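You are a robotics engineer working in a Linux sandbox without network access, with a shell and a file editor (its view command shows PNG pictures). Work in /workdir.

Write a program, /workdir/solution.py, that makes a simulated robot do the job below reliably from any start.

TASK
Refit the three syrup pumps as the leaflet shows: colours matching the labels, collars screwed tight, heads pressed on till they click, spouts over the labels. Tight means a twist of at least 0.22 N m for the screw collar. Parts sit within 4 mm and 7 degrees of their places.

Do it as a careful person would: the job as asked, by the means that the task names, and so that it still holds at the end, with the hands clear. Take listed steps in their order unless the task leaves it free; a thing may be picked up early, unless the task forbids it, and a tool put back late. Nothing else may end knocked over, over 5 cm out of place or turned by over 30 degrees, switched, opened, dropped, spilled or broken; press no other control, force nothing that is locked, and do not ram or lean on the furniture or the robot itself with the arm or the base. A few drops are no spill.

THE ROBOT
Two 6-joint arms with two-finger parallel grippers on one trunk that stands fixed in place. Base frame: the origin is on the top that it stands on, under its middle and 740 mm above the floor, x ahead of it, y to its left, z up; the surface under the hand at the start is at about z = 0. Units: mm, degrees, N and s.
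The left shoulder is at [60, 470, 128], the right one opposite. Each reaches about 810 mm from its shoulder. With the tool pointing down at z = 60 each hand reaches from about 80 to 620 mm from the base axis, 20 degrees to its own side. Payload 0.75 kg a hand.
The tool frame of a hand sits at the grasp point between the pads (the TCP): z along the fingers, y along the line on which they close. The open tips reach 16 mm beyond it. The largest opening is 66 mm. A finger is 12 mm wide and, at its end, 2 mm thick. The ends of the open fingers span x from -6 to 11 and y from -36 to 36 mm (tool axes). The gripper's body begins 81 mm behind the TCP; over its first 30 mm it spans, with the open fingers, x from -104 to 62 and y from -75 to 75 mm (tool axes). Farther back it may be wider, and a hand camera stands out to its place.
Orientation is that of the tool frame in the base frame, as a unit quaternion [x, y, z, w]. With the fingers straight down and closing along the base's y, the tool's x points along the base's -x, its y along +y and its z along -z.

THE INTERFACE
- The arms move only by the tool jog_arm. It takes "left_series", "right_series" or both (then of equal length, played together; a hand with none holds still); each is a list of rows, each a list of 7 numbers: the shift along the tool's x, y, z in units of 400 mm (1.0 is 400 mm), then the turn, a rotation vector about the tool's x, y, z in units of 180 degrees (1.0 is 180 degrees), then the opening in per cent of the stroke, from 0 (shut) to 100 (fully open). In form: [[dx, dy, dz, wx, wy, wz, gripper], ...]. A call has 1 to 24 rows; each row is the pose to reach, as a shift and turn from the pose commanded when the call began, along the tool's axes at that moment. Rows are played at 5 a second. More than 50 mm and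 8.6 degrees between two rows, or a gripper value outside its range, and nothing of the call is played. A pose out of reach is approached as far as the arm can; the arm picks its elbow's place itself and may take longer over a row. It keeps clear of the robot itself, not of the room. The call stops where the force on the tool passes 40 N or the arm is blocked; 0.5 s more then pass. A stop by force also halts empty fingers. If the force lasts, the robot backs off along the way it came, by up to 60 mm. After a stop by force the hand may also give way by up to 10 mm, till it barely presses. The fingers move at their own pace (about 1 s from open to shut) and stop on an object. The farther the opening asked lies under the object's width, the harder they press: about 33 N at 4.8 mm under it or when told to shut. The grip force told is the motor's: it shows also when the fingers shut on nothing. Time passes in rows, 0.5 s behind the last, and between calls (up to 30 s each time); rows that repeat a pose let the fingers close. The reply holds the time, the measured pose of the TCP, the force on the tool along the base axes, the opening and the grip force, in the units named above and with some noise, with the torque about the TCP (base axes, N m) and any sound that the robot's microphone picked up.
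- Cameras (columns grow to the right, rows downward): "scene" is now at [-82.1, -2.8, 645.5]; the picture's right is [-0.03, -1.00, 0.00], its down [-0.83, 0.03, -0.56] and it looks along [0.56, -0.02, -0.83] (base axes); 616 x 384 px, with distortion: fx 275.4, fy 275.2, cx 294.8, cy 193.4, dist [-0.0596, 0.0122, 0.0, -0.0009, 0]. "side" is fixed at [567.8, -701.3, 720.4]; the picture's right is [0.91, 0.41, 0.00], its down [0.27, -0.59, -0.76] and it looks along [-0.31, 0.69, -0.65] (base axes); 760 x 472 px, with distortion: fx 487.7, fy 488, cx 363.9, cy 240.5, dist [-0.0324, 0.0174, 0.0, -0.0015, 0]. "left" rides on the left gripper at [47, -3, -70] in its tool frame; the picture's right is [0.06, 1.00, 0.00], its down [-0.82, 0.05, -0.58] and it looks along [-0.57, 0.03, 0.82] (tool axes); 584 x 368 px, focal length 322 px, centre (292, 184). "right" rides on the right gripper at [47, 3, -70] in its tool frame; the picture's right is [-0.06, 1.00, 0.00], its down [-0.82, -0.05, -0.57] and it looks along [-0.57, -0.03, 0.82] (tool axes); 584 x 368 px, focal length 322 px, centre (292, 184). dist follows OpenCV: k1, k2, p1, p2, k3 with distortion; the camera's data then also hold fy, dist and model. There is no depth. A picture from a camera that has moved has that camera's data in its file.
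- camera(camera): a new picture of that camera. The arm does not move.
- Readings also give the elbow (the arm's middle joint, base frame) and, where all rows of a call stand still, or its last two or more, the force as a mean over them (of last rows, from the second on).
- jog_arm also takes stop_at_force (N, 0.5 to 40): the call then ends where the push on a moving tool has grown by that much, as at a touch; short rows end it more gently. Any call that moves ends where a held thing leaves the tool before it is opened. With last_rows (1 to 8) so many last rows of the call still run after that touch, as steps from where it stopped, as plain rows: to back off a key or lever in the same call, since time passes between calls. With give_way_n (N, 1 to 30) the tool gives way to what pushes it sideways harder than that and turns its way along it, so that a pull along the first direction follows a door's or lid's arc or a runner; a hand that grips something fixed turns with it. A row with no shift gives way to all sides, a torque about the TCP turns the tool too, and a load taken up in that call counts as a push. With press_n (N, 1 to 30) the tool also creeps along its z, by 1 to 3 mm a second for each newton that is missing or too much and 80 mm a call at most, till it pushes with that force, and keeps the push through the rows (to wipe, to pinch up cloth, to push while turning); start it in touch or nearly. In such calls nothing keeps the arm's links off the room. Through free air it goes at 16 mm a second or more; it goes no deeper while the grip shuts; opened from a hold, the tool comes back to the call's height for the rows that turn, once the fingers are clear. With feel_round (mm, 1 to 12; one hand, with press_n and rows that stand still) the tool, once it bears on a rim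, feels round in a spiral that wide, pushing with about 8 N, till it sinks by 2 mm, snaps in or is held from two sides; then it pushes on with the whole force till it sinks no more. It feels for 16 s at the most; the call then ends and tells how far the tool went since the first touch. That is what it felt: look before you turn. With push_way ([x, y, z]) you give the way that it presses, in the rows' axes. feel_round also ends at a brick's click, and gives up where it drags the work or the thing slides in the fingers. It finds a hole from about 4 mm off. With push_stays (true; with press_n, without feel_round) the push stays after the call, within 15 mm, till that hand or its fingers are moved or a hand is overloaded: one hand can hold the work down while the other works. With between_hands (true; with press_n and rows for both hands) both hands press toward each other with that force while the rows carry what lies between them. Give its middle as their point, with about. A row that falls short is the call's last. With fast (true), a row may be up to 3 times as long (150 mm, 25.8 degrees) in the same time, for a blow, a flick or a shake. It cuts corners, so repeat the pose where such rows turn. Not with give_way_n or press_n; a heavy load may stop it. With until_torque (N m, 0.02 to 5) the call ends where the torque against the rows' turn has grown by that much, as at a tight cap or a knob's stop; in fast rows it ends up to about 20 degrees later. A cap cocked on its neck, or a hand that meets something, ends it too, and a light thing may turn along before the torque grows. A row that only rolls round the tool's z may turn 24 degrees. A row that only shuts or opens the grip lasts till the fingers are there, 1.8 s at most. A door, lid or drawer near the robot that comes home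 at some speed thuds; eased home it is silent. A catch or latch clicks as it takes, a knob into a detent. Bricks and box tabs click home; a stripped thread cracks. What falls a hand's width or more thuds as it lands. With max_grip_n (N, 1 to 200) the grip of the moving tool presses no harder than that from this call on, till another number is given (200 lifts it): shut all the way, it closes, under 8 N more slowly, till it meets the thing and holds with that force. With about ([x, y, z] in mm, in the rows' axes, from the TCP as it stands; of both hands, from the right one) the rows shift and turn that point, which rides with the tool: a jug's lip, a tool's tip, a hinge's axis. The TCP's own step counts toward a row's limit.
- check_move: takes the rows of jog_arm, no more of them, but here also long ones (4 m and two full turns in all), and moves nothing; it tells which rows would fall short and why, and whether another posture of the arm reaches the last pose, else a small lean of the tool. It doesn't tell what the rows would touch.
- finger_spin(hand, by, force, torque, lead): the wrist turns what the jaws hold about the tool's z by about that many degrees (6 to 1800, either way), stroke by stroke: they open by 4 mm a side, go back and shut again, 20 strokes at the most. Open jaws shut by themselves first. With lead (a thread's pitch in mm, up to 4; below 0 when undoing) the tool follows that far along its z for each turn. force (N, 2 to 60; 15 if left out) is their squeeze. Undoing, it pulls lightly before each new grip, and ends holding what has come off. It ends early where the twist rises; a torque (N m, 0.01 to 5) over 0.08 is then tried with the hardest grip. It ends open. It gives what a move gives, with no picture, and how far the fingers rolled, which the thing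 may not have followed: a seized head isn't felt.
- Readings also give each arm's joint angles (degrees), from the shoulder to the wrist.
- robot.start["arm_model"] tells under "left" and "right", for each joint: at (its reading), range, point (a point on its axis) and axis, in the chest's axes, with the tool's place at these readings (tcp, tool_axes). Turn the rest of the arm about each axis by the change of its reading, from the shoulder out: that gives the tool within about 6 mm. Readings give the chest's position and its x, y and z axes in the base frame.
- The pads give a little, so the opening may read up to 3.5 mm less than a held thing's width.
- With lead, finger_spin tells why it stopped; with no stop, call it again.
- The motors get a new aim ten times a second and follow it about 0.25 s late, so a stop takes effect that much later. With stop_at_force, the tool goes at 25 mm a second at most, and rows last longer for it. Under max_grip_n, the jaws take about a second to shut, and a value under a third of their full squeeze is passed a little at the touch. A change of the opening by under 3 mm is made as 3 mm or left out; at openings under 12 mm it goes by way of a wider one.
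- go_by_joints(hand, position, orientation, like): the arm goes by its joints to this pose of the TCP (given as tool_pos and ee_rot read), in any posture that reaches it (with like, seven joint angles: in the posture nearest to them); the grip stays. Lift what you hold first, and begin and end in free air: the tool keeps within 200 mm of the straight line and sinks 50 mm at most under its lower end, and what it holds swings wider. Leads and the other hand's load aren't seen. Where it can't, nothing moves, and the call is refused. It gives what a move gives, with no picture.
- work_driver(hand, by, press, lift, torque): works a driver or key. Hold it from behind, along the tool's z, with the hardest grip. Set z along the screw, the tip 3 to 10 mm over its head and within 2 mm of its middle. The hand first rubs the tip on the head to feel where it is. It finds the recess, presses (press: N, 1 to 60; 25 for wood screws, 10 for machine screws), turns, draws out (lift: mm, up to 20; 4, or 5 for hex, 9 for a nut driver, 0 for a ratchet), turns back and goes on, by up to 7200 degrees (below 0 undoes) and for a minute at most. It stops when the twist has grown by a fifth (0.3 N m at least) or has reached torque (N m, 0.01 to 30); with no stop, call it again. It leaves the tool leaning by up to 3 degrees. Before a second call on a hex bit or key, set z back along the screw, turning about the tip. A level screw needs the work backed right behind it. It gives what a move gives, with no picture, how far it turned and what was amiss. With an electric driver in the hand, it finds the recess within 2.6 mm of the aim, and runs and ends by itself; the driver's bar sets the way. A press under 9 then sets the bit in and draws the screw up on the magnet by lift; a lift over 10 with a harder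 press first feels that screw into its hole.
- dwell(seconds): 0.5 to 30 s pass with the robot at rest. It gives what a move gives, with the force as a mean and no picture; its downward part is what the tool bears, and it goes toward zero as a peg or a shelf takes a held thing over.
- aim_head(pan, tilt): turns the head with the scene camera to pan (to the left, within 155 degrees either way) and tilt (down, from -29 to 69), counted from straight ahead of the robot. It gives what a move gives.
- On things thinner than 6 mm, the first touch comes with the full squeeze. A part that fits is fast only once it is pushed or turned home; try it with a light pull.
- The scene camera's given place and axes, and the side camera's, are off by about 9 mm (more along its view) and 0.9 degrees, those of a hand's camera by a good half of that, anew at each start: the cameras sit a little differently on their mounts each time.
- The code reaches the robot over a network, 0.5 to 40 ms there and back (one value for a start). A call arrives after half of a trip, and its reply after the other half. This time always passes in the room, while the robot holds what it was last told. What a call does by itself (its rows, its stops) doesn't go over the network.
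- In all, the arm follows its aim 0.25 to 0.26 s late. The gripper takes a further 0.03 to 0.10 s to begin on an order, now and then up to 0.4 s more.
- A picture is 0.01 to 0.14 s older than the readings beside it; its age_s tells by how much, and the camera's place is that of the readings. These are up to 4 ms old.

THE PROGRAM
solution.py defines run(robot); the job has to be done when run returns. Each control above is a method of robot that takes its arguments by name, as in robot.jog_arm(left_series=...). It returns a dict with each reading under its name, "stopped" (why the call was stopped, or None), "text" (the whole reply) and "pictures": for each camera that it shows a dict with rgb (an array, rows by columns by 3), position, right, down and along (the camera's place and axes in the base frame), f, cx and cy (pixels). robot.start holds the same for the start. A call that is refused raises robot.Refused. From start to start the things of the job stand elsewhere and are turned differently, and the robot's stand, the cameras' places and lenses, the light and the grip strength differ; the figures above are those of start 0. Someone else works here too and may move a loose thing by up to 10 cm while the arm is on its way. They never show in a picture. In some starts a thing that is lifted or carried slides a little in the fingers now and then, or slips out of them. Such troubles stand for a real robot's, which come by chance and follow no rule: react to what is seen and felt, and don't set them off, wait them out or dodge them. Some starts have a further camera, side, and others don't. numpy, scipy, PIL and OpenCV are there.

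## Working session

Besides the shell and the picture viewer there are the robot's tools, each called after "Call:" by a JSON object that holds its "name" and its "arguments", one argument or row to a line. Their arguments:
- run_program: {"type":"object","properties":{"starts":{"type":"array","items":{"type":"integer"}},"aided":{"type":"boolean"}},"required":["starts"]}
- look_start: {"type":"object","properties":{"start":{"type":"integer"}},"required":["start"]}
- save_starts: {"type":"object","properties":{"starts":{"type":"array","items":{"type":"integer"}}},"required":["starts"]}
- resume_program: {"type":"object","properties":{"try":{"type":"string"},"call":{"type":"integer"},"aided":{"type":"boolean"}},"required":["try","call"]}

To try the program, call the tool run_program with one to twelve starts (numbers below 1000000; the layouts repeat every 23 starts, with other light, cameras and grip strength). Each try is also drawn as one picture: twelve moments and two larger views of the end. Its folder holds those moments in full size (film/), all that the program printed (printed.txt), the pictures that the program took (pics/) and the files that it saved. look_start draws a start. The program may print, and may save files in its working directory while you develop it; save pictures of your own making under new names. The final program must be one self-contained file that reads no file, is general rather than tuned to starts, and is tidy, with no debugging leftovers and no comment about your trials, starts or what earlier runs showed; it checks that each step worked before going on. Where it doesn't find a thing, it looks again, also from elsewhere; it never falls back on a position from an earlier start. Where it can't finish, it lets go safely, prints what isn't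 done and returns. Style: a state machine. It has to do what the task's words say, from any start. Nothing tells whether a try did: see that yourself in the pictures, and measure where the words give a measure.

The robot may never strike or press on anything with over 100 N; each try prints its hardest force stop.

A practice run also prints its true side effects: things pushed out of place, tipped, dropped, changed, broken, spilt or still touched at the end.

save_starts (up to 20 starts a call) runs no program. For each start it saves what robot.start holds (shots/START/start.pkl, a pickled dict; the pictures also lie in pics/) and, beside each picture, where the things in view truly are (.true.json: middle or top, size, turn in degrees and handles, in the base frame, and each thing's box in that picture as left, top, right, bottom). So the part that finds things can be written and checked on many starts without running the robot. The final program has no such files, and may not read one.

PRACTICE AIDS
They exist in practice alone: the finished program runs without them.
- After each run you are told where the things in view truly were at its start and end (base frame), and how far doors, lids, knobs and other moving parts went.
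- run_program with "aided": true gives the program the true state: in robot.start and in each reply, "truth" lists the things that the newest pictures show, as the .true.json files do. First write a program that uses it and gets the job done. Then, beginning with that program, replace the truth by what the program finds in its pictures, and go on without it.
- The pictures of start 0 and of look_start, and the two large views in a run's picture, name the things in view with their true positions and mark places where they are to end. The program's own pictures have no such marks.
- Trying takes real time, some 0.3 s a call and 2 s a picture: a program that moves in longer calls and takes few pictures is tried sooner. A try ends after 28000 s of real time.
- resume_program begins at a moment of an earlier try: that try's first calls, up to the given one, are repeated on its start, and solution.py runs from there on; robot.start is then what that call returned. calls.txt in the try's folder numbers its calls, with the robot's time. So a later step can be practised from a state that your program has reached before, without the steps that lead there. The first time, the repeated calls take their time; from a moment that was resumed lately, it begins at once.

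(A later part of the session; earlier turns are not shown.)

```bash
cd /workdir; cat src/30_cell.py src/20_arm.py
```

```text
# ---------------------------------------------------------------- both arms about the station

class Cell:
    """Both arms, the station and other obstacles, and ways between these."""

    def __init__(self, robot):
        self.robot = robot
        self.arms = [Arm(robot, side) for side in ("left", "right")]
        self.obstacles, self.leaflet = Obstacles(), Obstacles()
        self.obstacles.put("table", block(Pose(), 5000, -100, 0))
        self.obstacles.put("mast", post((0, 0), 52, 75))
        for arm in self.arms:
            foot = arm.kin.shoulder * [1, 1, 0]
            self.obstacles.put(arm.side, post(foot, 104, 22), block(Pose(foot - [140, 0, 0]), (70, 50), -100, 90, 20))
        self.parked = {arm: np.vstack([MAST_BALLS, *arm.body(TUCKED, STROKE)]) for arm in self.arms}
        self.station = None
        self.fitted = {colour: [NECK] for colour in COLOURS}
        self.head_mount = Pose()        # corrects the head camera's reported pose
        self.random = np.random.default_rng(0)

    def other(self, arm):
        return self.arms[arm is self.arms[0]]

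    def clearances(self, arm, q, gap, spared=(), loaded=True, others=None):
        """The arm's distances from the obstacles and the robot, and that from where a leaflet may stand."""
        hand, forearm, upper = arm.body(q, gap, loaded)
        moving = np.vstack([hand, forearm])
        everything = np.vstack([moving, upper])
        own = np.vstack([upper, balls(arm.kin.shoulder * [1, 1, 0.2], arm.kin.shoulder * [1, 1, 0.7], 62, 3)])
        return (np.r_[self.obstacles.gaps(moving, spared), ball_gap(hand, own) - 44,
                      ball_gap(moving, self.parked[self.other(arm)] if others is None else others),
                      2 * (HALF_ROOM - abs(everything[:, 1]) - everything[:, 3]).min()],
                self.leaflet.gaps(hand)[0] if self.station else np.inf)

    def unease(self, arm, tool, gap, spared=(), least=0.0, loaded=False):
        """How awkward a tool pose is; infinite if it is out of reach or collides."""
        q = arm.solve(tool)
        if q is None:
            return np.inf
        clearances, leaflet = self.clearances(arm, q, gap, spared, loaded)
        if clearances.min() < least:
            return np.inf
        return (np.sum(np.maximum(0, least + 20 - clearances) ** 2) / 100 + max(0, 10 - leaflet) / 15
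                + max(0, 8 - deg(arm.kin.margin(q))) / 3 + (max(0, 46 - deg(q[2])) / 6) ** 2
                + (q[3] / rad(35)) ** 2 + (q[5] / rad(130)) ** 2
                + sum(4 * np.exp(-(norm(q - shunned) / rad(30)) ** 2) for shunned in arm.shunned))

    def travel(self, arm, goal, margin=15.0):
        """Go to a posture through free air, by the first way that is clear; with less room to spare if need be."""
        other, gap = self.other(arm), max(arm.gap, arm.opening)
        others = np.vstack([MAST_BALLS, *other.body(other.joints, max(other.gap, other.opening))])

        def slack(q):
            clearances, leaflet = self.clearances(arm, q, gap, others=others)
            return np.r_[clearances, leaflet + margin]

        def tucked(q, share):
            return q + (TUCKED - q) * [0, 1, 1, 1, 1, 0] * share

        def free(vias, care):
            """Whether a way keeps the margin from everything, or gains it steadily from what is near at its ends."""
            path = arm.spaced(arm.joints, vias + [goal], 12)
            for k in self.random.permutation(len(path)):
                near = [gaps - 1.5 + 1.8 * care * steps for gaps, steps in zip(ends, (k + 1, len(path) - 1 - k))]
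                needed = np.minimum(np.minimum(*near), 7 + (margin - 7) * care)
                needed[-1] -= 30 * (1 - care)
                if (slack(path[k]) < needed).any():
                    return False
            return True

        ends = slack(arm.joints), slack(goal)
        ways = [[tucked(arm.joints + (goal - arm.joints) * at, share) for at in places] for share, places in (
            (0, ()), (0.15, (0.5,)), (0.15, (0, 1)), (0.3, (0.5,)), (0.3, (0, 1)), (0.6, (0, 1)), (1, (0, 1)))]
        for care, attempt in itertools.product((1, 0.5, 0), range(150)):
            vias = ways[attempt] if attempt < len(ways) else [
                tucked(q, self.random.random()) + self.random.normal(0, 0.2, 6) for q in (arm.joints, goal)]
            if all(arm.kin.margin(q) > rad(2) for q in vias) and free(vias, care):
                arm.follow(arm.spaced(arm.joints, vias + [goal], 36))
                return
        raise Setback(f"the {arm.side} arm has no free way")

    def park(self, arm):
        if abs(arm.joints - TUCKED).max() > rad(5):
            self.travel(arm, TUCKED)

    def go(self, arm, tool, alone=True):
        """Bring the tool to a pose; unless both are needed, with the other arm out of the way."""
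        q = arm.solve(tool)
        if q is None:
            raise Setback(f"the {arm.side} arm can't reach")
        if alone:
            self.park(self.other(arm))
        self.travel(arm, q)

    def withdraw(self, arm):
        """Rise until the hand and its load are clear of everything."""
        for height in range(0, 140, 10):
            q = arm.solve(raised(arm.pose(), height))
            if q is not None and self.clearances(arm, q, arm.gap)[0].min() > 12:
                if height:
                    arm.glide(raised(arm.pose(), height), 6)
                return

    def viewpoint(self, arm, target, distance, axes):
        """The tool pose from which the camera has the target before it at this distance."""
        return Pose(target - axes @ (AIM * distance + arm.calibration.mount.at), axes)

    def look_at(self, points, distance, beginning=35.0, unlike=(), tilts=(-15, 0, 20)):
        """A picture of these points, by the arm that sees them best and from another side than some other views;
        None if it can't be had. What is nearer to the points than beginning doesn't count as hiding them."""
        def cost(choice):
            arm, tool = choice
            unease = self.unease(arm, tool, STROKE, least=12)
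            if unease == np.inf:
                return unease
            eye = tool(arm.calibration.mount.at)
            shown = self.obstacles.in_sight(eye, points, beginning) & outlooks[arm].showing(tool.inverse()(points))
            alike = [ramp(unit(eye - target) @ unit(view.pose.at - target), 0.7, 1) for view in unlike]
            return (unease + 15 * (1 - shown.mean()) + 10 * sum(alike) + 0.5 * abs(arm.solve(tool) - arm.joints).max()
                    if shown.mean() > 0.3 else np.inf)

        target = points.mean(0)
        outlooks = {arm: arm.mounted(copy.copy(arm.lens), Pose(), STROKE) for arm in self.arms}
        _, choice = best_of([(arm, self.viewpoint(arm, target, distance, tool_down(rad(yaw), rad(tilt))))
                             for arm in self.arms for yaw in range(0, 360, 20) for tilt in tilts], cost)
        if not choice:
            return None
        arm, tool = choice
        arm.opening = STROKE
        try:
            self.go(arm, tool)
        except Setback as setback:
            print(f"look_at: {setback}")
            self.withdraw(arm)
            return None
        return arm.look()

    def scene_view(self):
        """A picture from the head, with both arms out of its way."""
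        for arm in self.arms:
            self.park(arm)
        view = View(self.robot.camera(camera="scene")["pictures"]["scene"])
        view.pose = view.pose * self.head_mount
        for arm in self.arms:
            view.hide_balls(np.vstack(arm.body(arm.joints, STROKE)))
        return view

    def find_station(self):
        """Look for the station with the head camera, in other directions too if need be."""
        for pan in (None, 0, 45, -45):
            if pan is not None:
                self.robot.aim_head(pan=pan, tilt=55)
            view = self.scene_view()
            finds = [scan(view, station_shape, turned(Pose(place), 180, 5), grid(25, 5))
                     for place in peaks(view, "green", STATION_TOP, DISC_RADIUS, 3)]
            score, pose = max(finds, key=first, default=(0, None))
            if score > 0.3:
                self.set_station(Fit([view], station_shape, pose, freedom((10, 10, 0), (0, 0, 5)), (4, 3, 2)).pose)
                return
        raise Setback("the station is nowhere to be seen")

    def past_pumps(self, view):
        """A copy of a view in which the robot and what stands on the station are hidden."""
        view = view.fork()
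        mast = MAST_BALLS if view.arm else MAST_BALLS[:8]
        view.hide_balls(np.vstack([mast, [0, 0, 30, 55]] + [np.r_[arm.kin.shoulder[:2], 40, 75] for arm in self.arms]))
        for arm in self.arms:
            if arm is not view.arm:
                view.hide_balls(np.vstack(arm.body(arm.joints, arm.gap)))
        for colour, kinds in self.fitted.items():
            for kind in kinds:
                skin = self.seat(colour, kind.seat)(kind.shape.skin)
                view.hide(skin[skin[:, 2] >= STATION_TOP - 2])
        return view

    def hide_station(self, view):
        view.hide(self.station(combined(*zip(-STATION_HALF - 2, STATION_HALF + 2), (0, STATION_TOP))))

    def track_station(self, view):
        """Correct the station's place from a hand's view; tells whether it may still be about there."""
        view = self.past_pumps(view)
        _, pose = scan(view, station_shape, [grounded(self.station)], grid(9, 1.5))
        fit = Fit([view], station_shape, pose, freedom((3, 3, 1), (0, 0, 1)), (5, 3, 2, 2))
        note("station", fit.count, fit.quality, self.station.twist_to(fit.pose) * [1, 1, 1, 0, 0, 57.3])
        if fit.count > 30 and fit.quality > 0.3:
            self.set_station(fit.pose)
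        return fit.quality > 0.3 or fit.shown < 45

    def set_station(self, pose):
        """Record the station's pose, and with it the obstacles on it and the room behind it for the leaflet."""
        self.station = pose
        self.obstacles.put("station", block(pose, STATION_HALF, -100, STATION_TOP))
        self.leaflet.put("leaflet", block(pose * Pose([215, -50, 130], rot_y(rad(-60))), (160, 280), -999, 0))
        for colour, kinds in self.fitted.items():
            parts = [blocks_of(kind, self.seat(colour, kind.seat)) for kind in kinds]
            self.obstacles.put(colour, *itertools.chain(*parts))

    def add_part(self, kind, colour):
        self.fitted[colour].append(kind)
        self.set_station(self.station)

    def seat(self, colour, height):
        """A part's pose on a pump, with its foot at this height and its x over the label."""
        return self.station * Pose(NECKS[colour] + height * UP, rot_z(np.pi))

    def calibration_postures(self, arm, count):
        """Postures that see the station, as unlike each other as may be; the first one sees it from afar."""
        heading = bearing(self.station.at - arm.kin.shoulder)
        choices = []
        least, most = (-70, -60, -5, -10, -45, 170), (70, 60, 35, 10, 45, 290)
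        for y, yaw, tilt, lean, roll, distance in self.random.uniform(least, most, (600, 6)):
            axes = tool_down(heading + rad(yaw), rad(tilt)) @ rot_of([rad(lean), 0, 0]) @ rot_z(rad(roll))
            tool = self.viewpoint(arm, self.station([0, y, NECK_TOP]), distance, axes)
            q = arm.solve(tool)
            if q is not None and arm.kin.margin(q) > rad(4) and q[2] > rad(30):
                clearances, leaflet = self.clearances(arm, q, STROKE)
                if clearances.min() > 45 and leaflet > 0:
                    choices.append((q, distance - abs(y)))
        if len(choices) < count:
            raise Setback(f"the {arm.side} arm can't look at the station")
        postures = np.array([q for q, _ in choices])
        chosen = [int(np.argmax([overview for _, overview in choices]))]
        while len(chosen) < count:
            apart = norm((postures[:, None] - postures[chosen]) / postures.std(0), axis=2).min(1)
            chosen.append(int(np.argmax(apart)))
        order = chosen[:1]
        while len(order) < count:
            order.append(min(set(chosen) - set(order), key=lambda k: abs(postures[k] - postures[order[-1]]).max()))
        return postures[order]

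    def calibrate(self, arm):
        """Learn how far the arm and its camera are from their readings, from many views of the station."""
        calibration, pictures = arm.calibration, []
        self.park(self.other(arm))
        for q in self.calibration_postures(arm, 14):
            self.travel(arm, q, 40)
            view = arm.look()
            view.clear[:] = 1
            pictures.append(view.rgb)
            guess = coarse_station(view, self.station, 90)
            fit = Fit([view], bare_station_shape, guess, freedom(30, 8), (12, 8, 5, 3, 2, 2))
            if fit.count > 120 and fit.quality > 0.4:
                calibration.sightings.append((view.reported, arm.joints, *calibration.sighting(view, fit)))
                calibration.solve(self.station)
        if len(calibration.sightings) < 8:
            raise Setback(f"the {arm.side} camera doesn't see the station well enough")
        view.develop(np.quantile(pictures, 0.7, axis=0))      # only the fingers are the same in all pictures
        view.pose = calibration.mount
        fit = Fit([view], finger_shape(arm.gap), Pose(), freedom(3, 1))
        if fit.quality > 0.6:
            calibration.fingers = calibration.sighting(view, fit)
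        calibration.solve(self.station)
        note("calibrated", arm.side, len(calibration.sightings), fit.quality, deg(calibration.offsets))

    def anchor(self):
        """Put the station where the two calibrated arms say that it stands, and set the head camera right by it."""
        seen = [arm.calibration.base(arm.kin.shoulder) for arm in self.arms]
        true = [arm.kin.shoulder for arm in self.arms]
        turn = rot_z(wrap(bearing(true[0] - true[1]) - bearing(seen[0] - seen[1])))
        self.set_station(Pose((np.mean(true, 0) - turn @ np.mean(seen, 0)) * [1, 1, 0], turn) * self.station)
        for arm in self.arms:
            arm.calibration.solve(self.station)
        view = self.scene_view()
        fit = Fit([view], bare_station_shape, coarse_station(view, self.station, 20), freedom(10, 1), (5, 3, 2, 2))
        if fit.quality > 0.3:
            self.head_mount = self.head_mount * view.pose.inverse() * self.station * fit.pose.inverse() * view.pose
        note("anchored", self.station.at, deg(bearing(self.station.axes[:, 0])), fit.quality)


# ---------------------------------------------------------------- moving one arm

FRICTION = rad([0.20, 0.16, 0.48, 0.06, 0.16, 0.22])     # how far each joint trails its command
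SHOULDER_FRICTION = rad([0, 0.0012, 0, 0, 0, 0])         # and how much farther for each mm of the wrist's reach
SAG = rad([0.0, 0.8, 0.6, 0.0, 0.0, 0.0])
COMPLIANCE = rad([0.22, 0.22, 0.22, 0.55, 0.55, 0.55]) / 1000     # per N mm
STROKE = 66.0
TUCKED = rad([0, -22, 88, 0, 112, 0])
APPROACH = 45.0                             # how far behind a grasp the hand stops to look
SPREAD = 18.0                               # how much wider than a part the fingers open
AIM = unit(np.array([-0.39, 0.0, 0.92]))    # the hand camera's line of sight just past the fingertips


class Setback(Exception):
    """A step did not work out."""


class Arm:
    """One arm. Poses are true poses: the readings, corrected by what calibration has found."""

    def __init__(self, robot, side):
        self.robot, self.side = robot, side
        self.kin = Kinematics(robot.start, side)
        self.calibration = Calibration(self.kin)
        self.lead = np.zeros(6)         # how far the joints' command is ahead of them
        self.opening = STROKE           # what the fingers are told with the next move
        self.width = 0.0                # of the part on which they last shut
        self.held = None                # its pose in the tool frame, while they hold it
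        self.load = np.zeros((0, 3))    # and points all over it
        self.shunned = []               # postures that have not worked out
        self.read(robot.start)
        self.lens = View(robot.start["pictures"][side])
        self.calibration.add_mount(self.joints, self.lens.pose)

    def read(self, reply):
        """Take the readings from a reply; the tool's place refines the rounded joint angles."""
        coarse = rad(np.array(reply[self.side + "_joint angles"])[JOINTS])
        jac = self.kin.jacobian(coarse)[:3]
        miss = np.array(reply[self.side + "_tool_pos"]) - self.kin.forward(coarse).at
        self.joints = coarse + np.linalg.solve(jac.T @ jac + np.eye(6) * 4e4, jac.T @ miss)
        self.gap = reply[self.side + "_finger_gap"]
        self.twist = -np.array(reply[self.side + "_torque"]) @ self.kin.forward(self.joints).axes[:, 2]
        self.stopped, self.text = reply.get("stopped"), reply.get("text", "")

    def pose(self):
        return self.calibration.tool(self.joints)

    def solve(self, tool):
        """The posture for a tool pose; None if it is out of reach."""
        q = self.kin.inverse(self.calibration.base.inverse() * tool)
        if q is None or self.kin.margin(q - self.calibration.offsets) < rad(1.5):
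            return None
        return q - self.calibration.offsets

    def body(self, q, gap, loaded=True):
        """The balls of the hand with its load, of the forearm, and of the upper arm."""
        tcp, axes, (shoulder, _, elbow, wrist, _, _), joint_axes = self.kin.frames(q + self.calibration.offsets)
        load = Pose(tcp, axes)(self.load if loaded else self.load[:0])
        hand = np.vstack([hand_balls(Pose(tcp, axes), gap), np.c_[load, np.ones(len(load))]])
        crook = shoulder + rot_of(-joint_axes[1] * CROOK) @ unit(elbow - shoulder) * UPPER_ARM[2]
        parts = hand, balls(elbow, wrist, 32, 7), balls(shoulder, crook, (45, 32), 7)
        return [np.c_[self.calibration.base(part[:, :3]), part[:, 3]] for part in parts]

    def mounted(self, view, tool, gap):
        """The view as this hand's camera has it from a tool pose, with the fingers in its way."""
        view.tool, view.pose, view.clear = tool, tool * self.calibration.mount, np.ones_like(view.clear)
        hide_fingers(view, tool, gap)
        return view

    def look(self):
        view, calibration = View(self.robot.camera(camera=self.side)["pictures"][self.side], self), self.calibration
        calibration.add_mount(self.joints, view.reported)
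        return self.mounted(view, calibration.tool(calibration.joints_of(view.reported, self.joints)), self.gap)

    def outlook(self):
        """What the camera can see past the fingers and their load, in the tool frame."""
        view = self.mounted(copy.copy(self.lens), Pose(), max(self.gap, self.opening))
        view.hide(self.load)
        return view

    def friction(self, q):
        """How far each joint trails its command in a posture."""
        return FRICTION + SHOULDER_FRICTION * norm((self.kin.frames(q)[2][3] - self.kin.shoulder)[:2])

    def jog(self, rows, **options):
        rows = [[*row, 100 * self.opening / STROKE] for row in np.array(rows, float).tolist()]
        self.read(self.robot.jog_arm(**{self.side + "_series": rows}, **options))

    def play(self, path, pressing=False, **options):
        """One call through a list of postures, each joint led by its friction."""
        command = self.joints + self.lead - SAG
        into = self.kin.forward(command).inverse()
        rows, last, before = [], self.joints, self.joints
        lead = np.clip(self.lead, -self.friction(last), self.friction(last))
        for q in path:
            moving = abs(q - last) > rad(0.025)
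            lead, last = np.where(moving, self.friction(q) * np.sign(q - last), lead), np.where(moving, q, last)
            for between in self.spaced(command, [q + lead - SAG], 48, 8.3):
                step = into * self.kin.forward(between)
                rows.append([*(step.at / 400), *(vec_of(step.axes) / np.pi)])
            command = q + lead - SAG
        self.jog(rows, **options)
        behind, friction = command + SAG - self.joints, self.friction(self.joints)
        if self.stopped:
            self.lead = np.zeros(6)
        elif pressing:
            self.lead = behind
        else:
            sliding = (self.joints - before) * np.sign(lead) > rad(0.12)
            self.lead = np.where(sliding, lead, np.clip(behind, -friction, friction))

    def spaced(self, start, corners, length, turn=6.0):
        """The joint-space path through the corners, cut into steps of this length and turn at most."""
        path = []
        for a, b in zip([start] + corners[:-1], corners):
            moves = [self.kin.jacobian(a + (b - a) * s) @ (b - a) for s in np.linspace(0, 1, 2 + int(4 * norm(b - a)))]
            count = int(max(max(norm(move[:3]) / length, norm(move[3:]) / rad(turn)) for move in moves)) + 1
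            path += [a + (b - a) * (k + 1) / count for k in range(count)]
        return path

    def follow(self, path):
        """Go through a list of postures, and see that the arm gets there with its load."""
        for k in range(0, len(path), 19):
            stretch = path[k:k + 19]
            self.play(stretch + stretch[-1:])
            if "left the tool" in self.text:
                raise Setback(f"the {self.side} hand lost its load")
            short = norm(self.kin.forward(stretch[-1]).at - self.kin.forward(self.joints).at)
            if self.stopped or "out of reach" in self.text and short > 6:
                self.shunned += [self.joints, path[-1]]
                raise Setback(f"the {self.side} arm didn't get there: {self.stopped or 'out of reach'}")

    def line(self, tool, step):
        """Postures along the straight line to a tool pose."""
        start = self.pose()
        twist = start.twist_to(tool)
        count = int(max(norm(twist[:3]) / step, norm(twist[3:]) / rad(5))) + 1
        path = [self.solve(start.moved(twist * (k + 1) / count)) for k in range(count)]
        if any(q is None for q in path) or abs(np.diff([self.joints] + path, axis=0)).max() > rad(45):
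            raise Setback(f"the {self.side} arm can't reach along a line")
        return path

    def glide(self, tool, step=10.0):
        self.follow(self.line(tool, step))

    def land(self, tool, point=PAD, tolerance=1.0):
        """Glide slowly, and again while a point of the tool is off its place."""
        for _ in range(3):
            self.glide(tool, 4)
            if norm((tool(point) - self.pose()(point)) * [1, 1, 0.4]) < tolerance:
                return

    def probe(self, tool, force):
        """Glide, but only until a touch with this force."""
        path = self.line(tool, 5)
        for k in range(0, len(path), 20):
            self.play(path[k:k + 20], stop_at_force=force)
            if self.stopped:
                return

    def press(self, point, force):
        """Press straight down with a point of the tool, which is in touch; then ease off. Tells whether it clicked."""
        q = self.joints
        bend = COMPLIANCE * (self.kin.jacobian(q + self.calibration.offsets, point)[:3].T @ (-force * UP))
        self.play([q + bend * share for share in (0.2, 0.4, 0.6, 0.8, 1, 1, 1)], pressing=True)
        heard = self.text
        self.play([self.joints] * 2)
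        return any(sound in heard + self.text for sound in ("snap", "click"))

    def roll(self, by, sink=0.0, step=8.0, **options):
        """Turn about the tool's z by some degrees, while sinking along it."""
        count = int(abs(by) / step) + 1
        shares = np.r_[np.arange(1, count + 1) / count, 1]
        self.jog(np.outer(shares, [0, 0, sink / 400, 0, 0, by / 180]), **options)
        self.lead[5] = self.friction(self.joints)[5] * np.sign(by) * self.kin.signs[5]

    def rolled(self):
        """The wrist's roll in degrees, which grows as a collar is screwed down."""
        return deg(self.joints[5] * self.kin.signs[5])

    def grip(self, opening):
        """Move the fingers alone."""
        self.opening, before = opening, self.joints
        self.jog(np.zeros((3, 6)))
        self.lead = self.lead + before - self.joints

    def close_on(self, width):
        """Shut the fingers; tells whether they have met something of this width."""
        self.width = width
        self.grip(0)
        return self.holds()

    def holds(self):
        return -4.5 < self.gap - self.width < 3.5 and self.gap > 2

    def hold(self, kind, pose):
        """Record the pose in the tool frame of the part that is held."""
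        self.held, self.load = pose, pose(kind.shape.skin)

    def let_go(self):
        self.held, self.load = None, self.load[:0]
        if self.opening < self.gap + 5:
            self.grip(min(max(self.gap, self.width) + SPREAD, STROKE))

    def leave(self, step=10.0):
        """Let go, and back away along the fingers."""
        self.let_go()
        self.glide(backed(self.pose(), APPROACH), step)
```

```bash
cd /workdir; cat src/16_calib.py src/18_room.py src/34_stock.py
```

```text
# ---------------------------------------------------------------- calibration of an arm on the station

# spreads of: joint offsets, the base's shift and tilt, the camera's shift and turn on its mount
CALIBRATION_SPREAD = np.r_[rad([3, 1, 1, 3, 2, 3]), 20, 20, 4, rad([0.4, 0.4, 0.01]), 7, 7, 7, rad([0.5, 0.5, 0.5])]
POSE_NOISE = np.diag(np.r_[[0.2] * 3, rad([0.1] * 3)] ** 2)


class Calibration:
    """What lies between an arm's readings and the truth, learned from its camera's views of known shapes."""

    def __init__(self, kin):
        self.kin = kin
        self.nominal_mounts, self.sightings, self.fingers = [], [], None
        self.nominal = Pose()
        self.apply(np.zeros(len(CALIBRATION_SPREAD)))

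    def add_mount(self, joints, reported):
        """Learn from a picture's reported pose where on the hand the robot takes its camera to be."""
        mount = self.kin.forward(joints).inverse() * reported
        self.nominal_mounts.append(np.r_[mount.at, vec_of(mount.axes)])
        middle = np.median(self.nominal_mounts, 0)
        self.nominal = Pose(middle[:3], rot_of(middle[3:]))
        self.apply(self.x)

    def apply(self, x):
        """Take on a set of corrections, given in units of their spreads."""
        values = x * CALIBRATION_SPREAD
        self.x, self.offsets = x, values[:6]
        self.base = Pose(self.kin.shoulder).moved(values[6:12]) * Pose(-self.kin.shoulder)
        self.mount = self.nominal.moved(values[12:])

    def joints_of(self, reported, joints):
        """The joint readings, refined by the camera pose that came with a picture."""
        weights = np.repeat([1.0, 200.0], 3)
        jac = weights[:, None] * self.kin.jacobian(joints)
        miss = weights * self.kin.forward(joints).twist_to(reported * self.nominal.inverse())
        return joints + np.linalg.solve(jac.T @ jac + 100 * np.eye(6), jac.T @ miss)

    def tool(self, joints):
        return self.base * self.kin.forward(joints + self.offsets)

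    @staticmethod
    def sighting(view, fit):
        """A fitted pose in the camera's frame, with the matrix that turns a miss into standard deviations."""
        turn = np.kron(np.eye(2), view.pose.axes.T)
        seen = view.pose.inverse() * fit.pose
        lever = np.eye(6)
        lever[:3, 3:] = np.cross(seen.at, np.eye(3))
        covariance = turn @ fit.covariance @ turn.T + lever @ POSE_NOISE @ lever.T
        return seen, np.linalg.inv(np.linalg.cholesky(covariance))

    def solve(self, station):
        """Find the corrections that best explain all sightings of the station and of the fingers."""
        joints = [self.joints_of(reported, joints) for reported, joints, _, _ in self.sightings]

        def misses(x):
            self.apply(x)
            pairs = [((self.tool(q) * self.mount).inverse() * station, *rest)
                     for q, (_, _, *rest) in zip(joints, self.sightings)]
            if self.fingers:
                pairs.append((self.mount.inverse(), *self.fingers))
            each = [whiten @ expected.twist_to(seen) for expected, seen, whiten in pairs]
            return np.concatenate([x] + [miss / (1 + miss @ miss / 50) ** 0.25 for miss in each])

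        self.apply(least_squares(misses, self.x, method="lm", xtol=1e-4, ftol=1e-5).x)


def coarse_station(view, station, reach):
    """The station's pose, swung about the camera so that its three discs cover their colours."""
    shifts = grid(reach, 1 + reach // 40, np.eye(2))
    score = np.zeros(len(shifts))
    for colour in COLOURS:
        for radius, sign in ((DISC_RADIUS - 5, 1), (DISC_RADIUS + 6, -1)):
            ring = station(circle_edge(NECKS[colour] + STATION_TOP * UP, radius, 20)[:, 0])
            score += sign * sample(view.tone(colour), view.project(ring) + shifts[:, None]).mean(1)
    right, down = shifts[np.argmax(score)] / view.focal
    return view.pose * Pose(axes=rot_of([-down, right, 0])) * view.pose.inverse() * station


# ---------------------------------------------------------------- what stands in the way

def block(pose, half, bottom, top, radius=0.0):
    """A rectangle, widened by a radius and raised from bottom to top in its own frame."""
    return np.r_[pose.at, pose.axes.ravel(), np.ones(2) * half, bottom, top, radius]


def post(place, radius, top):
    return block(Pose([place[0], place[1], 0]), 0, -100, top, radius)


class Obstacles:
    """Named groups of blocks."""

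    def __init__(self):
        self.groups, self.blocks, self.names = {}, None, []

    def put(self, name, *blocks):
        self.groups[name] = blocks
        self.blocks = np.array([one for group in self.groups.values() for one in group])
        self.names = [name for name, group in self.groups.items() for _ in group]

    def distances(self, points, spared=()):
        """For each block that isn't spared, a row with its distances from these points."""
        blocks = self.blocks[[name not in spared for name in self.names]]
        local = (points - blocks[:, None, :3]) @ blocks[:, 3:12].reshape(-1, 3, 3)
        half_x, half_y, bottom, top, radius = blocks[:, 12:].T[:, :, None]
        x, y, z = abs(local[..., 0]) - half_x, abs(local[..., 1]) - half_y, local[..., 2]
        return beyond(beyond(x, y) - radius, np.maximum(z - top, bottom - z))

    def gaps(self, balls, spared=()):
        """For each block that isn't spared, its distance from the nearest of these balls."""
        return (self.distances(balls[:, :3], spared) - balls[:, 3]).min(1)

    def in_sight(self, eye, points, beginning):
        """Which of the points no block hides from the eye, leaving out the beginning of the way from each."""
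        rays = points + unit(eye - points) * np.arange(beginning, beginning + 130, 10)[:, None, None]
        return (self.distances(rays.reshape(-1, 3)).min(0) > 0).reshape(-1, len(points)).all(0)


def beyond(a, b):
    """The distance from a corner, given those from its two sides; negative inside."""
    return np.hypot(np.maximum(a, 0), np.maximum(b, 0)) + np.minimum(np.maximum(a, b), 0)


def balls(a, b, radius, count):
    """A row of balls as (x, y, z, radius); the arms' bodies are made of these."""
    return np.c_[np.linspace(a, b, count), np.linspace(*np.ones(2) * radius, count)]


def ball_gap(a, b):
    return (cdist(a[:, :3], b[:, :3]) - a[:, 3:] - b[:, 3]).min()


FINGER_BALLS = np.vstack([balls((6, 1.5, 13), (15, 17, -45), (3, 10), 7),
                          balls((0.5, 1.5, 13), (-17, 17, -45), (3, 10), 7),
                          balls((-10, 20, -65), (8, 20, -65), 16, 2)])
HAND_BALLS = np.vstack([balls((-16, -60, -95), (-16, 60, -95), 17, 7), balls((12, -60, -95), (12, 60, -95), 17, 7),
                        balls((-82, 0, -114), (-45, 0, -112), (28, 20), 3), balls((50, 0, -76), (40, 0, -95), 20, 2),
                        balls((0, 0, -135), (0, 0, -200), 38, 3)])
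MAST_BALLS = balls((0, 0, 70), (-82, 0, 640), 24, 24)
HALF_ROOM = 593.0       # the arms keep within this to either side


def hand_balls(tool, gap):
    finger = FINGER_BALLS + [0, gap / 2, 0, 0]
    hand = np.vstack([finger, finger * [1, -1, 1, 1], HAND_BALLS])
    return np.c_[tool(hand[:, :3]), hand[:, 3]]


def blocks_of(kind, pose):
    """A part as an obstacle."""
    shape = kind.shape
    stretches = zip(shape.radii, shape.radii[1:], shape.heights, shape.heights[1:])
    return ([block(pose, 0, z0, z1, max(r0, r1)) for r0, r1, z0, z1 in stretches if z1 - z0 > 2]
            + [block(pose * pointing(a, b), 0, 0, norm(np.subtract(b, a)), radius) for a, b, radius in shape.spout])


# ---------------------------------------------------------------- finding the parts

LOOSE_KINDS = (COLLAR, *HEADS.values())
NEAR = 430.0        # from farther off, a camera doesn't make out a small part
TILE = 80.0


class Thing:
    """A part that has been seen: standing in a holder, standing loose, or astray in any pose."""

    def __init__(self, kind, pose, holder=None, astray=False):
        self.kind, self.pose, self.holder, self.astray = kind, pose, holder, astray
        self.shape = kind.stored if holder else kind.shape
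        self.lift = kind.lift if holder else 35.0
        self.least_fit = 0.15 if astray and kind is SPRING else 0.35

    def middle(self):
        return self.pose(self.shape.middle)

    def alike(self):
        """The poses that it may be taken to have: either end of a spring will do for its top."""
        over = self.pose * Pose(2 * self.shape.middle, rot_y(np.pi))
        return [self.pose, over] if self.kind is SPRING and self.astray else [self.pose]

    def fit(self, views, guess, reaches=(4, 3, 2)):
        """Fit it to some views: in all directions if it is astray, and upright otherwise."""
        spread = (freedom((2, 2, 1.2), 4, pivot=guess.axes @ self.shape.middle) if self.astray
                  else freedom((2.5, 2.5, 0.2 if self.kind is SPRING else 1.0), (0, 0, 4.5)))
        return Fit(views, self.kind.seated if self.holder else self.shape, guess, spread, reaches)

    def sighted(self, view, ways=np.eye(3)[:2]):
        """Look for it from near by, shifted along two ways: its pose, or None if it isn't about where it was."""
        guesses = turned(self.pose, 30, 7.5) if self.shape.spout and not self.astray else [self.pose]
        shifts = grid(9 if self.astray else 15, 1.5, ways)
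        score, pose = scan([view], self.shape, guesses, shifts, likeness, 0.015 * self.astray * norm(shifts, axis=1))
        if self.shape.spout and not self.astray:
            pose = spout_seen(view, self.kind, pose) or pose
        fit = self.fit([view], pose)
        note("sighted", score, fit.quality, self.pose.twist_to(fit.pose) * [1, 1, 1, 57.3, 57.3, 57.3])
        return fit.pose if score > 0.3 and fit.quality > self.least_fit else None


def likeness(views, shape, pose, shifts, slack=1.2):
    """For each shift: how like a part the views are, by its edges and by its tone."""
    lines, slack = (shape.coils, max(slack, 1.0)) if shape.coils else (shape, slack)
    scores = [by_grain(view, lines, pose, shifts, slack) for view in views]
    return np.mean(scores + [by_tone(view, shape, pose, shifts, 1.6) for view in views if shape.tone], 0)


def tipped(pose, pivot, angle):
    """A pose, and those that are turned from it by an angle each way round a point of its own."""
    turns = np.vstack([np.zeros(3), np.eye(3), -np.eye(3)]) * angle
    return [(pose * Pose(pivot)).moved(np.r_[0, 0, 0, turn]) * Pose(-pivot) for turn in turns]


def fitted_astray(views, kind, guess):
    """A part that is fitted to the views in all directions, and its likeness."""
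    thing = Thing(kind, guess, astray=True)
    thing.pose = thing.fit(views, guess).pose
    return likeness(views, kind.shape, thing.pose, NO_SHIFT, 0.3)[0], thing


def located(views, kind, place):
    """The likeliest pose of a part that has come to rest about a place, perhaps leaning: a likeness, and the thing."""
    finds, fineness = [], min(1, 70 / kind.shape.height)
    shifts = np.vstack([grid(25 if kind.shape.spout else 15, 2.5) + height * UP for height in (0, 6.5, 13)])
    for rest in kind.rests:
        _, pose = scan(views, kind.shape, [Pose(place) * pose for pose in rest], shifts, likeness)
        for step in (12, 8, 5, 3):
            guesses = tipped(pose, kind.shape.middle, rad(step) * fineness)
            _, pose = scan(views, kind.shape, guesses, grid(2, 1, np.eye(3)) * step / 8, likeness)
        finds.append(fitted_astray(views, kind, pose))
    note("located", kind.name, [(round(score, 2), int(deg(np.arccos(thing.pose.axes[2, 2])))) for score, thing in finds])
    return max(finds, key=first)


def head_on_plunger(view, kind, seat):
    """The pose of a head on its plunger, whether it is on straight or not; None if the view doesn't show it."""
    body = kind.shape.spoutless()
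    shifts = grid(3, 1) + np.arange(-3, 12, 1.0)[:, None, None] * UP
    guesses = tipped(seat, -10 * UP, rad(10))
    tolls = np.array([[0.05 * (k > 0)] for k in range(len(guesses))]) + 0.01 * norm(shifts, axis=2).ravel()
    score, pose = scan(view, body, guesses, shifts.reshape(-1, 3), by_grain, tolls)
    pose = spout_seen(view, kind, pose, 0.45) if score > 0.4 else None
    note("head", score)
    return pose and Fit([view], kind.shape, pose, freedom(1, 3), (3, 2, 2)).pose


def in_hand(view, kind, grip, pose):
    """Look for a held part, which may have slid along its axis or tipped between the pads: a score, and its pose."""
    view = view.fork()
    view.clear[:] = 1
    gripped = pose * grip.frame
    side, up = view.tool.axes[:, 1], gripped.axes[:, 2]
    across = unit(np.cross(side, up))
    axes = np.array([across, np.cross(up, across), up])
    pivot, tilts = Pose(gripped.at), np.arange(-15, 15.1, 1.5)
    guesses = [pivot * Pose(axes=rot_of(side * rad(tilt))) * pivot.inverse() * pose for tilt in tilts]
    sideways, slide = ((0,), 7) if kind is SPRING else ((-0.5, 0, 0.5), 14)
    shifts = combined(np.arange(-3, 3.1, 0.5), sideways, np.arange(-slide, slide + 0.1, 0.7))
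    tolls = 0.015 * shifts[:, 0] ** 2 + 0.008 * np.hypot(2, tilts[:, None]) + 0.02 * np.log1p(shifts[:, 2] ** 2)
    score, found = scan(view, kind.shape, guesses, shifts @ axes, by_coils if kind is SPRING else by_grain, tolls)
    spread = freedom((0.5, 0.3, 1), (0.5, 1.5, 3), axes.T, gripped.at - pose.at)
    return score, found if kind is SPRING else Fit([view], kind.shape, found, spread, (3, 2, 2)).pose


class Stock:
    """The holders and parts that have been seen; each is an obstacle, too."""

    def __init__(self, cell):
        self.cell = cell
        self.holders = {}
        self.certain = set()    # the holders whose places are beyond doubt
        self.things = []
        self.mirages = []       # places where a part seemed to be, and wasn't
        self.fallen = {}        # for each kind that has been lost, where

    def of(self, kind):
        return [thing for thing in self.things if thing.kind is kind]

    def next_of(self, kind):
        """The things that may be taken next. The stand's middle barrel comes last, to keep the light stand down."""
        things = self.of(kind)
        return [thing for thing in things
                if thing.holder is not STAND or norm((thing.pose.at - self.holders[STAND].at)[:2]) > 30] or things

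    def add(self, thing):
        """Record a thing, instead of what was seen at its place before."""
        for old in [old for old in self.things if old is thing or norm(old.middle() - thing.middle()) < 15]:
            self.drop(old)
        if thing.astray:
            lowest = min(thing.pose(thing.shape.skin), key=lambda point: point[2])
            thing.pose = raised(thing.pose, np.clip(-self.cell.obstacles.distances(lowest[None]).min(), 0, 5))
        self.things.append(thing)
        self.cell.obstacles.put(thing, *blocks_of(thing.kind, thing.pose))

    def drop(self, thing):
        if thing in self.things:
            self.things.remove(thing)
            self.cell.obstacles.put(thing)

    def doubts(self, place):
        """How often a part has seemed to be at a place, and wasn't."""
        return sum(norm((place - mirage)[:2]) < 25 for mirage in self.mirages)

    def elsewhere(self, holder, pose):
        """Whether a pose is another than the holder's recorded one."""
        old = self.holders.get(holder)
        return not old or norm(old.at - pose.at) > 10 or abs(old.axes[:, 0] @ pose.axes[:, 1]) > 0.1

    def put_holder(self, holder, pose):
        """Record where a holder stands; if that is a new place, what it holds has to be looked at again."""
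        if self.elsewhere(holder, pose):
            self.empty(holder)
        self.holders[holder] = pose
        low, high = holder.shape.low, holder.shape.high
        self.cell.obstacles.put(holder, *[block(pose * Pose((a + b) / 2), (b - a)[:2] / 2, -100, (b - a)[2] / 2)
                                          for a, b in zip(low, high)])

    def empty(self, holder):
        """Forget what a holder holds."""
        self.certain.discard(holder)
        for thing in [thing for thing in self.things if thing.holder is holder]:
            self.drop(thing)

    def track_holder(self, view, holder, span=8):
        """Correct a holder's place from a hand's view; tells what share of its edges is still about there."""
        pose, shifts = self.holders[holder], grid(span, span / 4)
        guesses = turned(pose, span / 2, span / 4)
        _, pose = scan(view, holder.shape, guesses, shifts, tolls=0.005 * norm(shifts, axis=1))
        fit = Fit([view], holder.shape, pose, freedom((3, 3, 0.5), (0, 0, 2)), (5, 3, 2))
        note("holder", holder.name, fit.count, fit.quality, fit.pose.at - self.holders[holder].at)
        if fit.quality > 0.6 and fit.count > 20:
            self.put_holder(holder, grounded(fit.pose))
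        return fit.quality

    def take_in(self, view):
        """Record the holders and the standing parts that a view shows."""
        view = self.cell.past_pumps(view)
        self.cell.hide_station(view)
        self.take_in_holders(view)
        for holder, pose in self.holders.items():
            if norm(pose.at - view.pose.at) < NEAR:
                self.take_in_slots(view, holder, pose)
        for thing in self.things:
            if thing.holder:
                hide_thing(view, thing)
        for kind in LOOSE_KINDS:
            if kind not in self.fallen:
                self.take_in_loose(view, kind)

    def take_in_holders(self, view):
        """Share out the blue patches of a view between the stand and the board."""
        finds = {holder: [scan(view, holder.shape, turned(Pose(place), 90, 6), grid(45, 5))
                          for place in peaks(view, "blue", holder.top * 0.6, 60, 3)] + [(0.0, None)]
                 for holder in (STAND, BOARD)}
        pairs = [pair for pair in itertools.product(*finds.values())
                 if not (pair[0][1] and pair[1][1]) or norm(pair[0][1].at - pair[1][1].at) > 95]
        for holder, (score, pose) in zip(finds, max(pairs, key=lambda pair: sum(max(find[0], 0.4) for find in pair))):
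            if score > 0.4:
                fit = Fit([view], holder.shape, pose, freedom((5, 5, 1), (0, 0, 4)), (6, 4, 3, 2))
                note("see", holder.name, score, fit.quality, fit.pose.at, deg(bearing(fit.pose.axes[:, 0])))
                likely = (holder not in self.certain and norm(fit.pose.at - self.holders.get(holder, fit.pose).at) < 130
                          or not self.elsewhere(holder, fit.pose))
                if score * fit.quality > 0.58:
                    self.put_holder(holder, fit.pose)
                    self.certain.add(holder)
                elif likely and fit.quality > 0.4:
                    self.put_holder(holder, fit.pose)

    def take_in_slots(self, view, holder, pose):
        """See what stands in each slot of a holder; a row with a plunger in it has no springs."""
        finds = []
        for place, kind in holder.slots:
            thing = Thing(kind, grounded(pose) * Pose(place), holder)
            score, thing.pose = scan(view, thing.shape, [thing.pose], grid(4, 1))
            if score - 0.2 * self.doubts(thing.middle()) > 0.4:
                finds.append((score, place[1], thing))
        note("slots", [(thing.kind.name, round(float(score), 2)) for score, _, thing in finds])
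        springless_rows = {row for _, row, thing in finds if thing.kind is not SPRING}
        for _, row, thing in sorted(finds, key=first):
            if thing.kind is not SPRING or row not in springless_rows:
                self.add(thing)

    def take_in_loose(self, view, kind):
        """Look for the collars, or for a head, standing on the open table."""
        finds = []
        places = peaks(view, kind.shape.tone, kind.shape.height / 2, kind.shape.radii.max(), 24)
        for place in places[self.cell.obstacles.distances(places + 3 * UP, ("table", *self.things)).min(0) > 5][:10]:
            thing = Thing(kind, Pose(place))
            guesses = turned(thing.pose, 180, 15) if kind.shape.spout else [thing.pose]
            score, pose = scan(view, kind.shape, guesses, grid(12, max(1.5, norm(place - view.pose.at) / 300)))
            if score > 0.45 and not self.doubts(pose.at):
                pose = kind.shape.spout and spout_seen(view, kind, pose) or pose
                fit = thing.fit([view], pose)
                note("see", kind.name, score, fit.quality, fit.pose.at, deg(bearing(fit.pose.axes[:, 0])))
                if fit.quality > 0.35 and (kind is COLLAR or not view.arm or spout_seen(view, kind, fit.pose)):
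                    finds.append((score, Thing(kind, fit.pose)))
        if finds and kind is not COLLAR:
            for old in self.of(kind):
                self.drop(old)
        for _, thing in sorted(finds, key=first)[-3 if kind is COLLAR else -1:]:
            self.add(thing)

    def past_things(self, view):
        """A copy of a view in which all that is known is hidden, except for the station and the holders."""
        view = self.cell.past_pumps(view)
        for thing in self.things:
            hide_thing(view, thing)
        return view

    def ground(self, places):
        """The height of the surface at these places on which a part may lie: the table, or the top of something."""
        return STATION_TOP * (self.cell.obstacles.distances(places * [1, 1, 0] + (STATION_TOP - 6) * UP).min(0) < 0)

    def hints(self, view, kind):
        """The places at which a view seems to show a part of a kind in whatever pose, the likeliest first."""
        view, finds, tone = self.past_things(view), [], kind.shape.tone
        toned = cv2.dilate(view.tone(tone) * view.clear, DISC, iterations=3) if tone else view.clear
        for level in (STATION_TOP, 0.0):
            for tile in table_places(TILE) + level * UP:
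                shifts = grid(TILE / 2, 2.5)
                points = tile + shifts + 10 * UP
                shifts = shifts[view.showing(points) & (sample(toned, view.project(points)[:, None])[:, 0] > 0.5)
                                & (norm(points - view.pose.at, axis=1) < NEAR)]
                shifts = shifts[self.ground(tile + shifts) == level] if len(shifts) else shifts
                if len(shifts) < 8:
                    continue
                guesses = [Pose(tile) * pose for rest in kind.rests for pose in rest]
                score, pose = scan([view], kind.shape, guesses, shifts, likeness)
                if score > 0.2:
                    score, thing = fitted_astray([view], kind, pose)
                    place = thing.middle() * [1, 1, 0] + level * UP
                    finds.append((score - 0.15 * self.doubts(place), place))
            self.cell.hide_station(view)
        note("hints", kind.name, [(round(score, 2), place.round()) for score, place in sorted(finds, key=first)[:-4:-1]])
        return [place for score, place in sorted(finds, key=first, reverse=True) if score > kind.least - 0.06]

    def inspect(self, kind, place):
        """Look closely at a place from several sides; tells whether a part of this kind is there, and records it."""
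        views, score, thing = [], 0.0, None
        while len(views) < 3:
            view = self.cell.look_at(place + grid(10, 10) + 12 * UP, 150, 15, views)
            if not view:
                break
            views.append(self.past_things(view))
            score, thing = located(views, kind, place)
            place = np.r_[thing.middle()[:2], place[2]]
            if score < kind.least - 0.1:
                break
        note("inspected", place, score)
        if score > kind.least:
            self.add(thing)
        else:
            self.mirages.append(place)
        return score > kind.least

    def views(self, kind, around):
        """Ever more views in which a kind of part may be found: from the head, of its holder, of the whole table."""
        cell, views = self.cell, []
        yield cell.scene_view()
        for distance, (holder, pose) in itertools.product((230, 280), list(self.holders.items())):
            if kind in holder.kinds:
                slots = pose([(x, y, holder.top + 10) for (x, y, _), _ in holder.slots])
                view = cell.look_at(slots, distance, 35, views)
                if view:
                    views.append(view)
                    yield view
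        unseen = table_places(30)
        unseen = unseen[np.argsort(norm(unseen - around * [1, 1, 0], axis=1))]
        unseen[:, 2] = self.ground(unseen) + 16
        unseen = unseen[cell.obstacles.distances(unseen).min(0) > 0]
        while len(unseen):
            view = cell.look_at(unseen[norm(unseen - unseen[0], axis=1) < 50], 260, 10)
            seen = np.zeros(len(unseen), bool)
            if view:
                yield view
                seen = cell.obstacles.in_sight(view.pose.at, unseen, 10)
                seen &= norm(unseen - view.pose.at, axis=1) < NEAR - 50
                for shift in grid(15, 30):
                    seen &= view.showing(unseen + shift)
            unseen = unseen[1:][~seen[1:]]


def hide_thing(view, thing):
    view.hide(thing.pose(1.15 * (thing.shape.skin - thing.shape.middle) + thing.shape.middle))


def table_places(step):
    return combined(np.arange(-60, 580, step), np.arange(-560, 561, step), [0.0])
```

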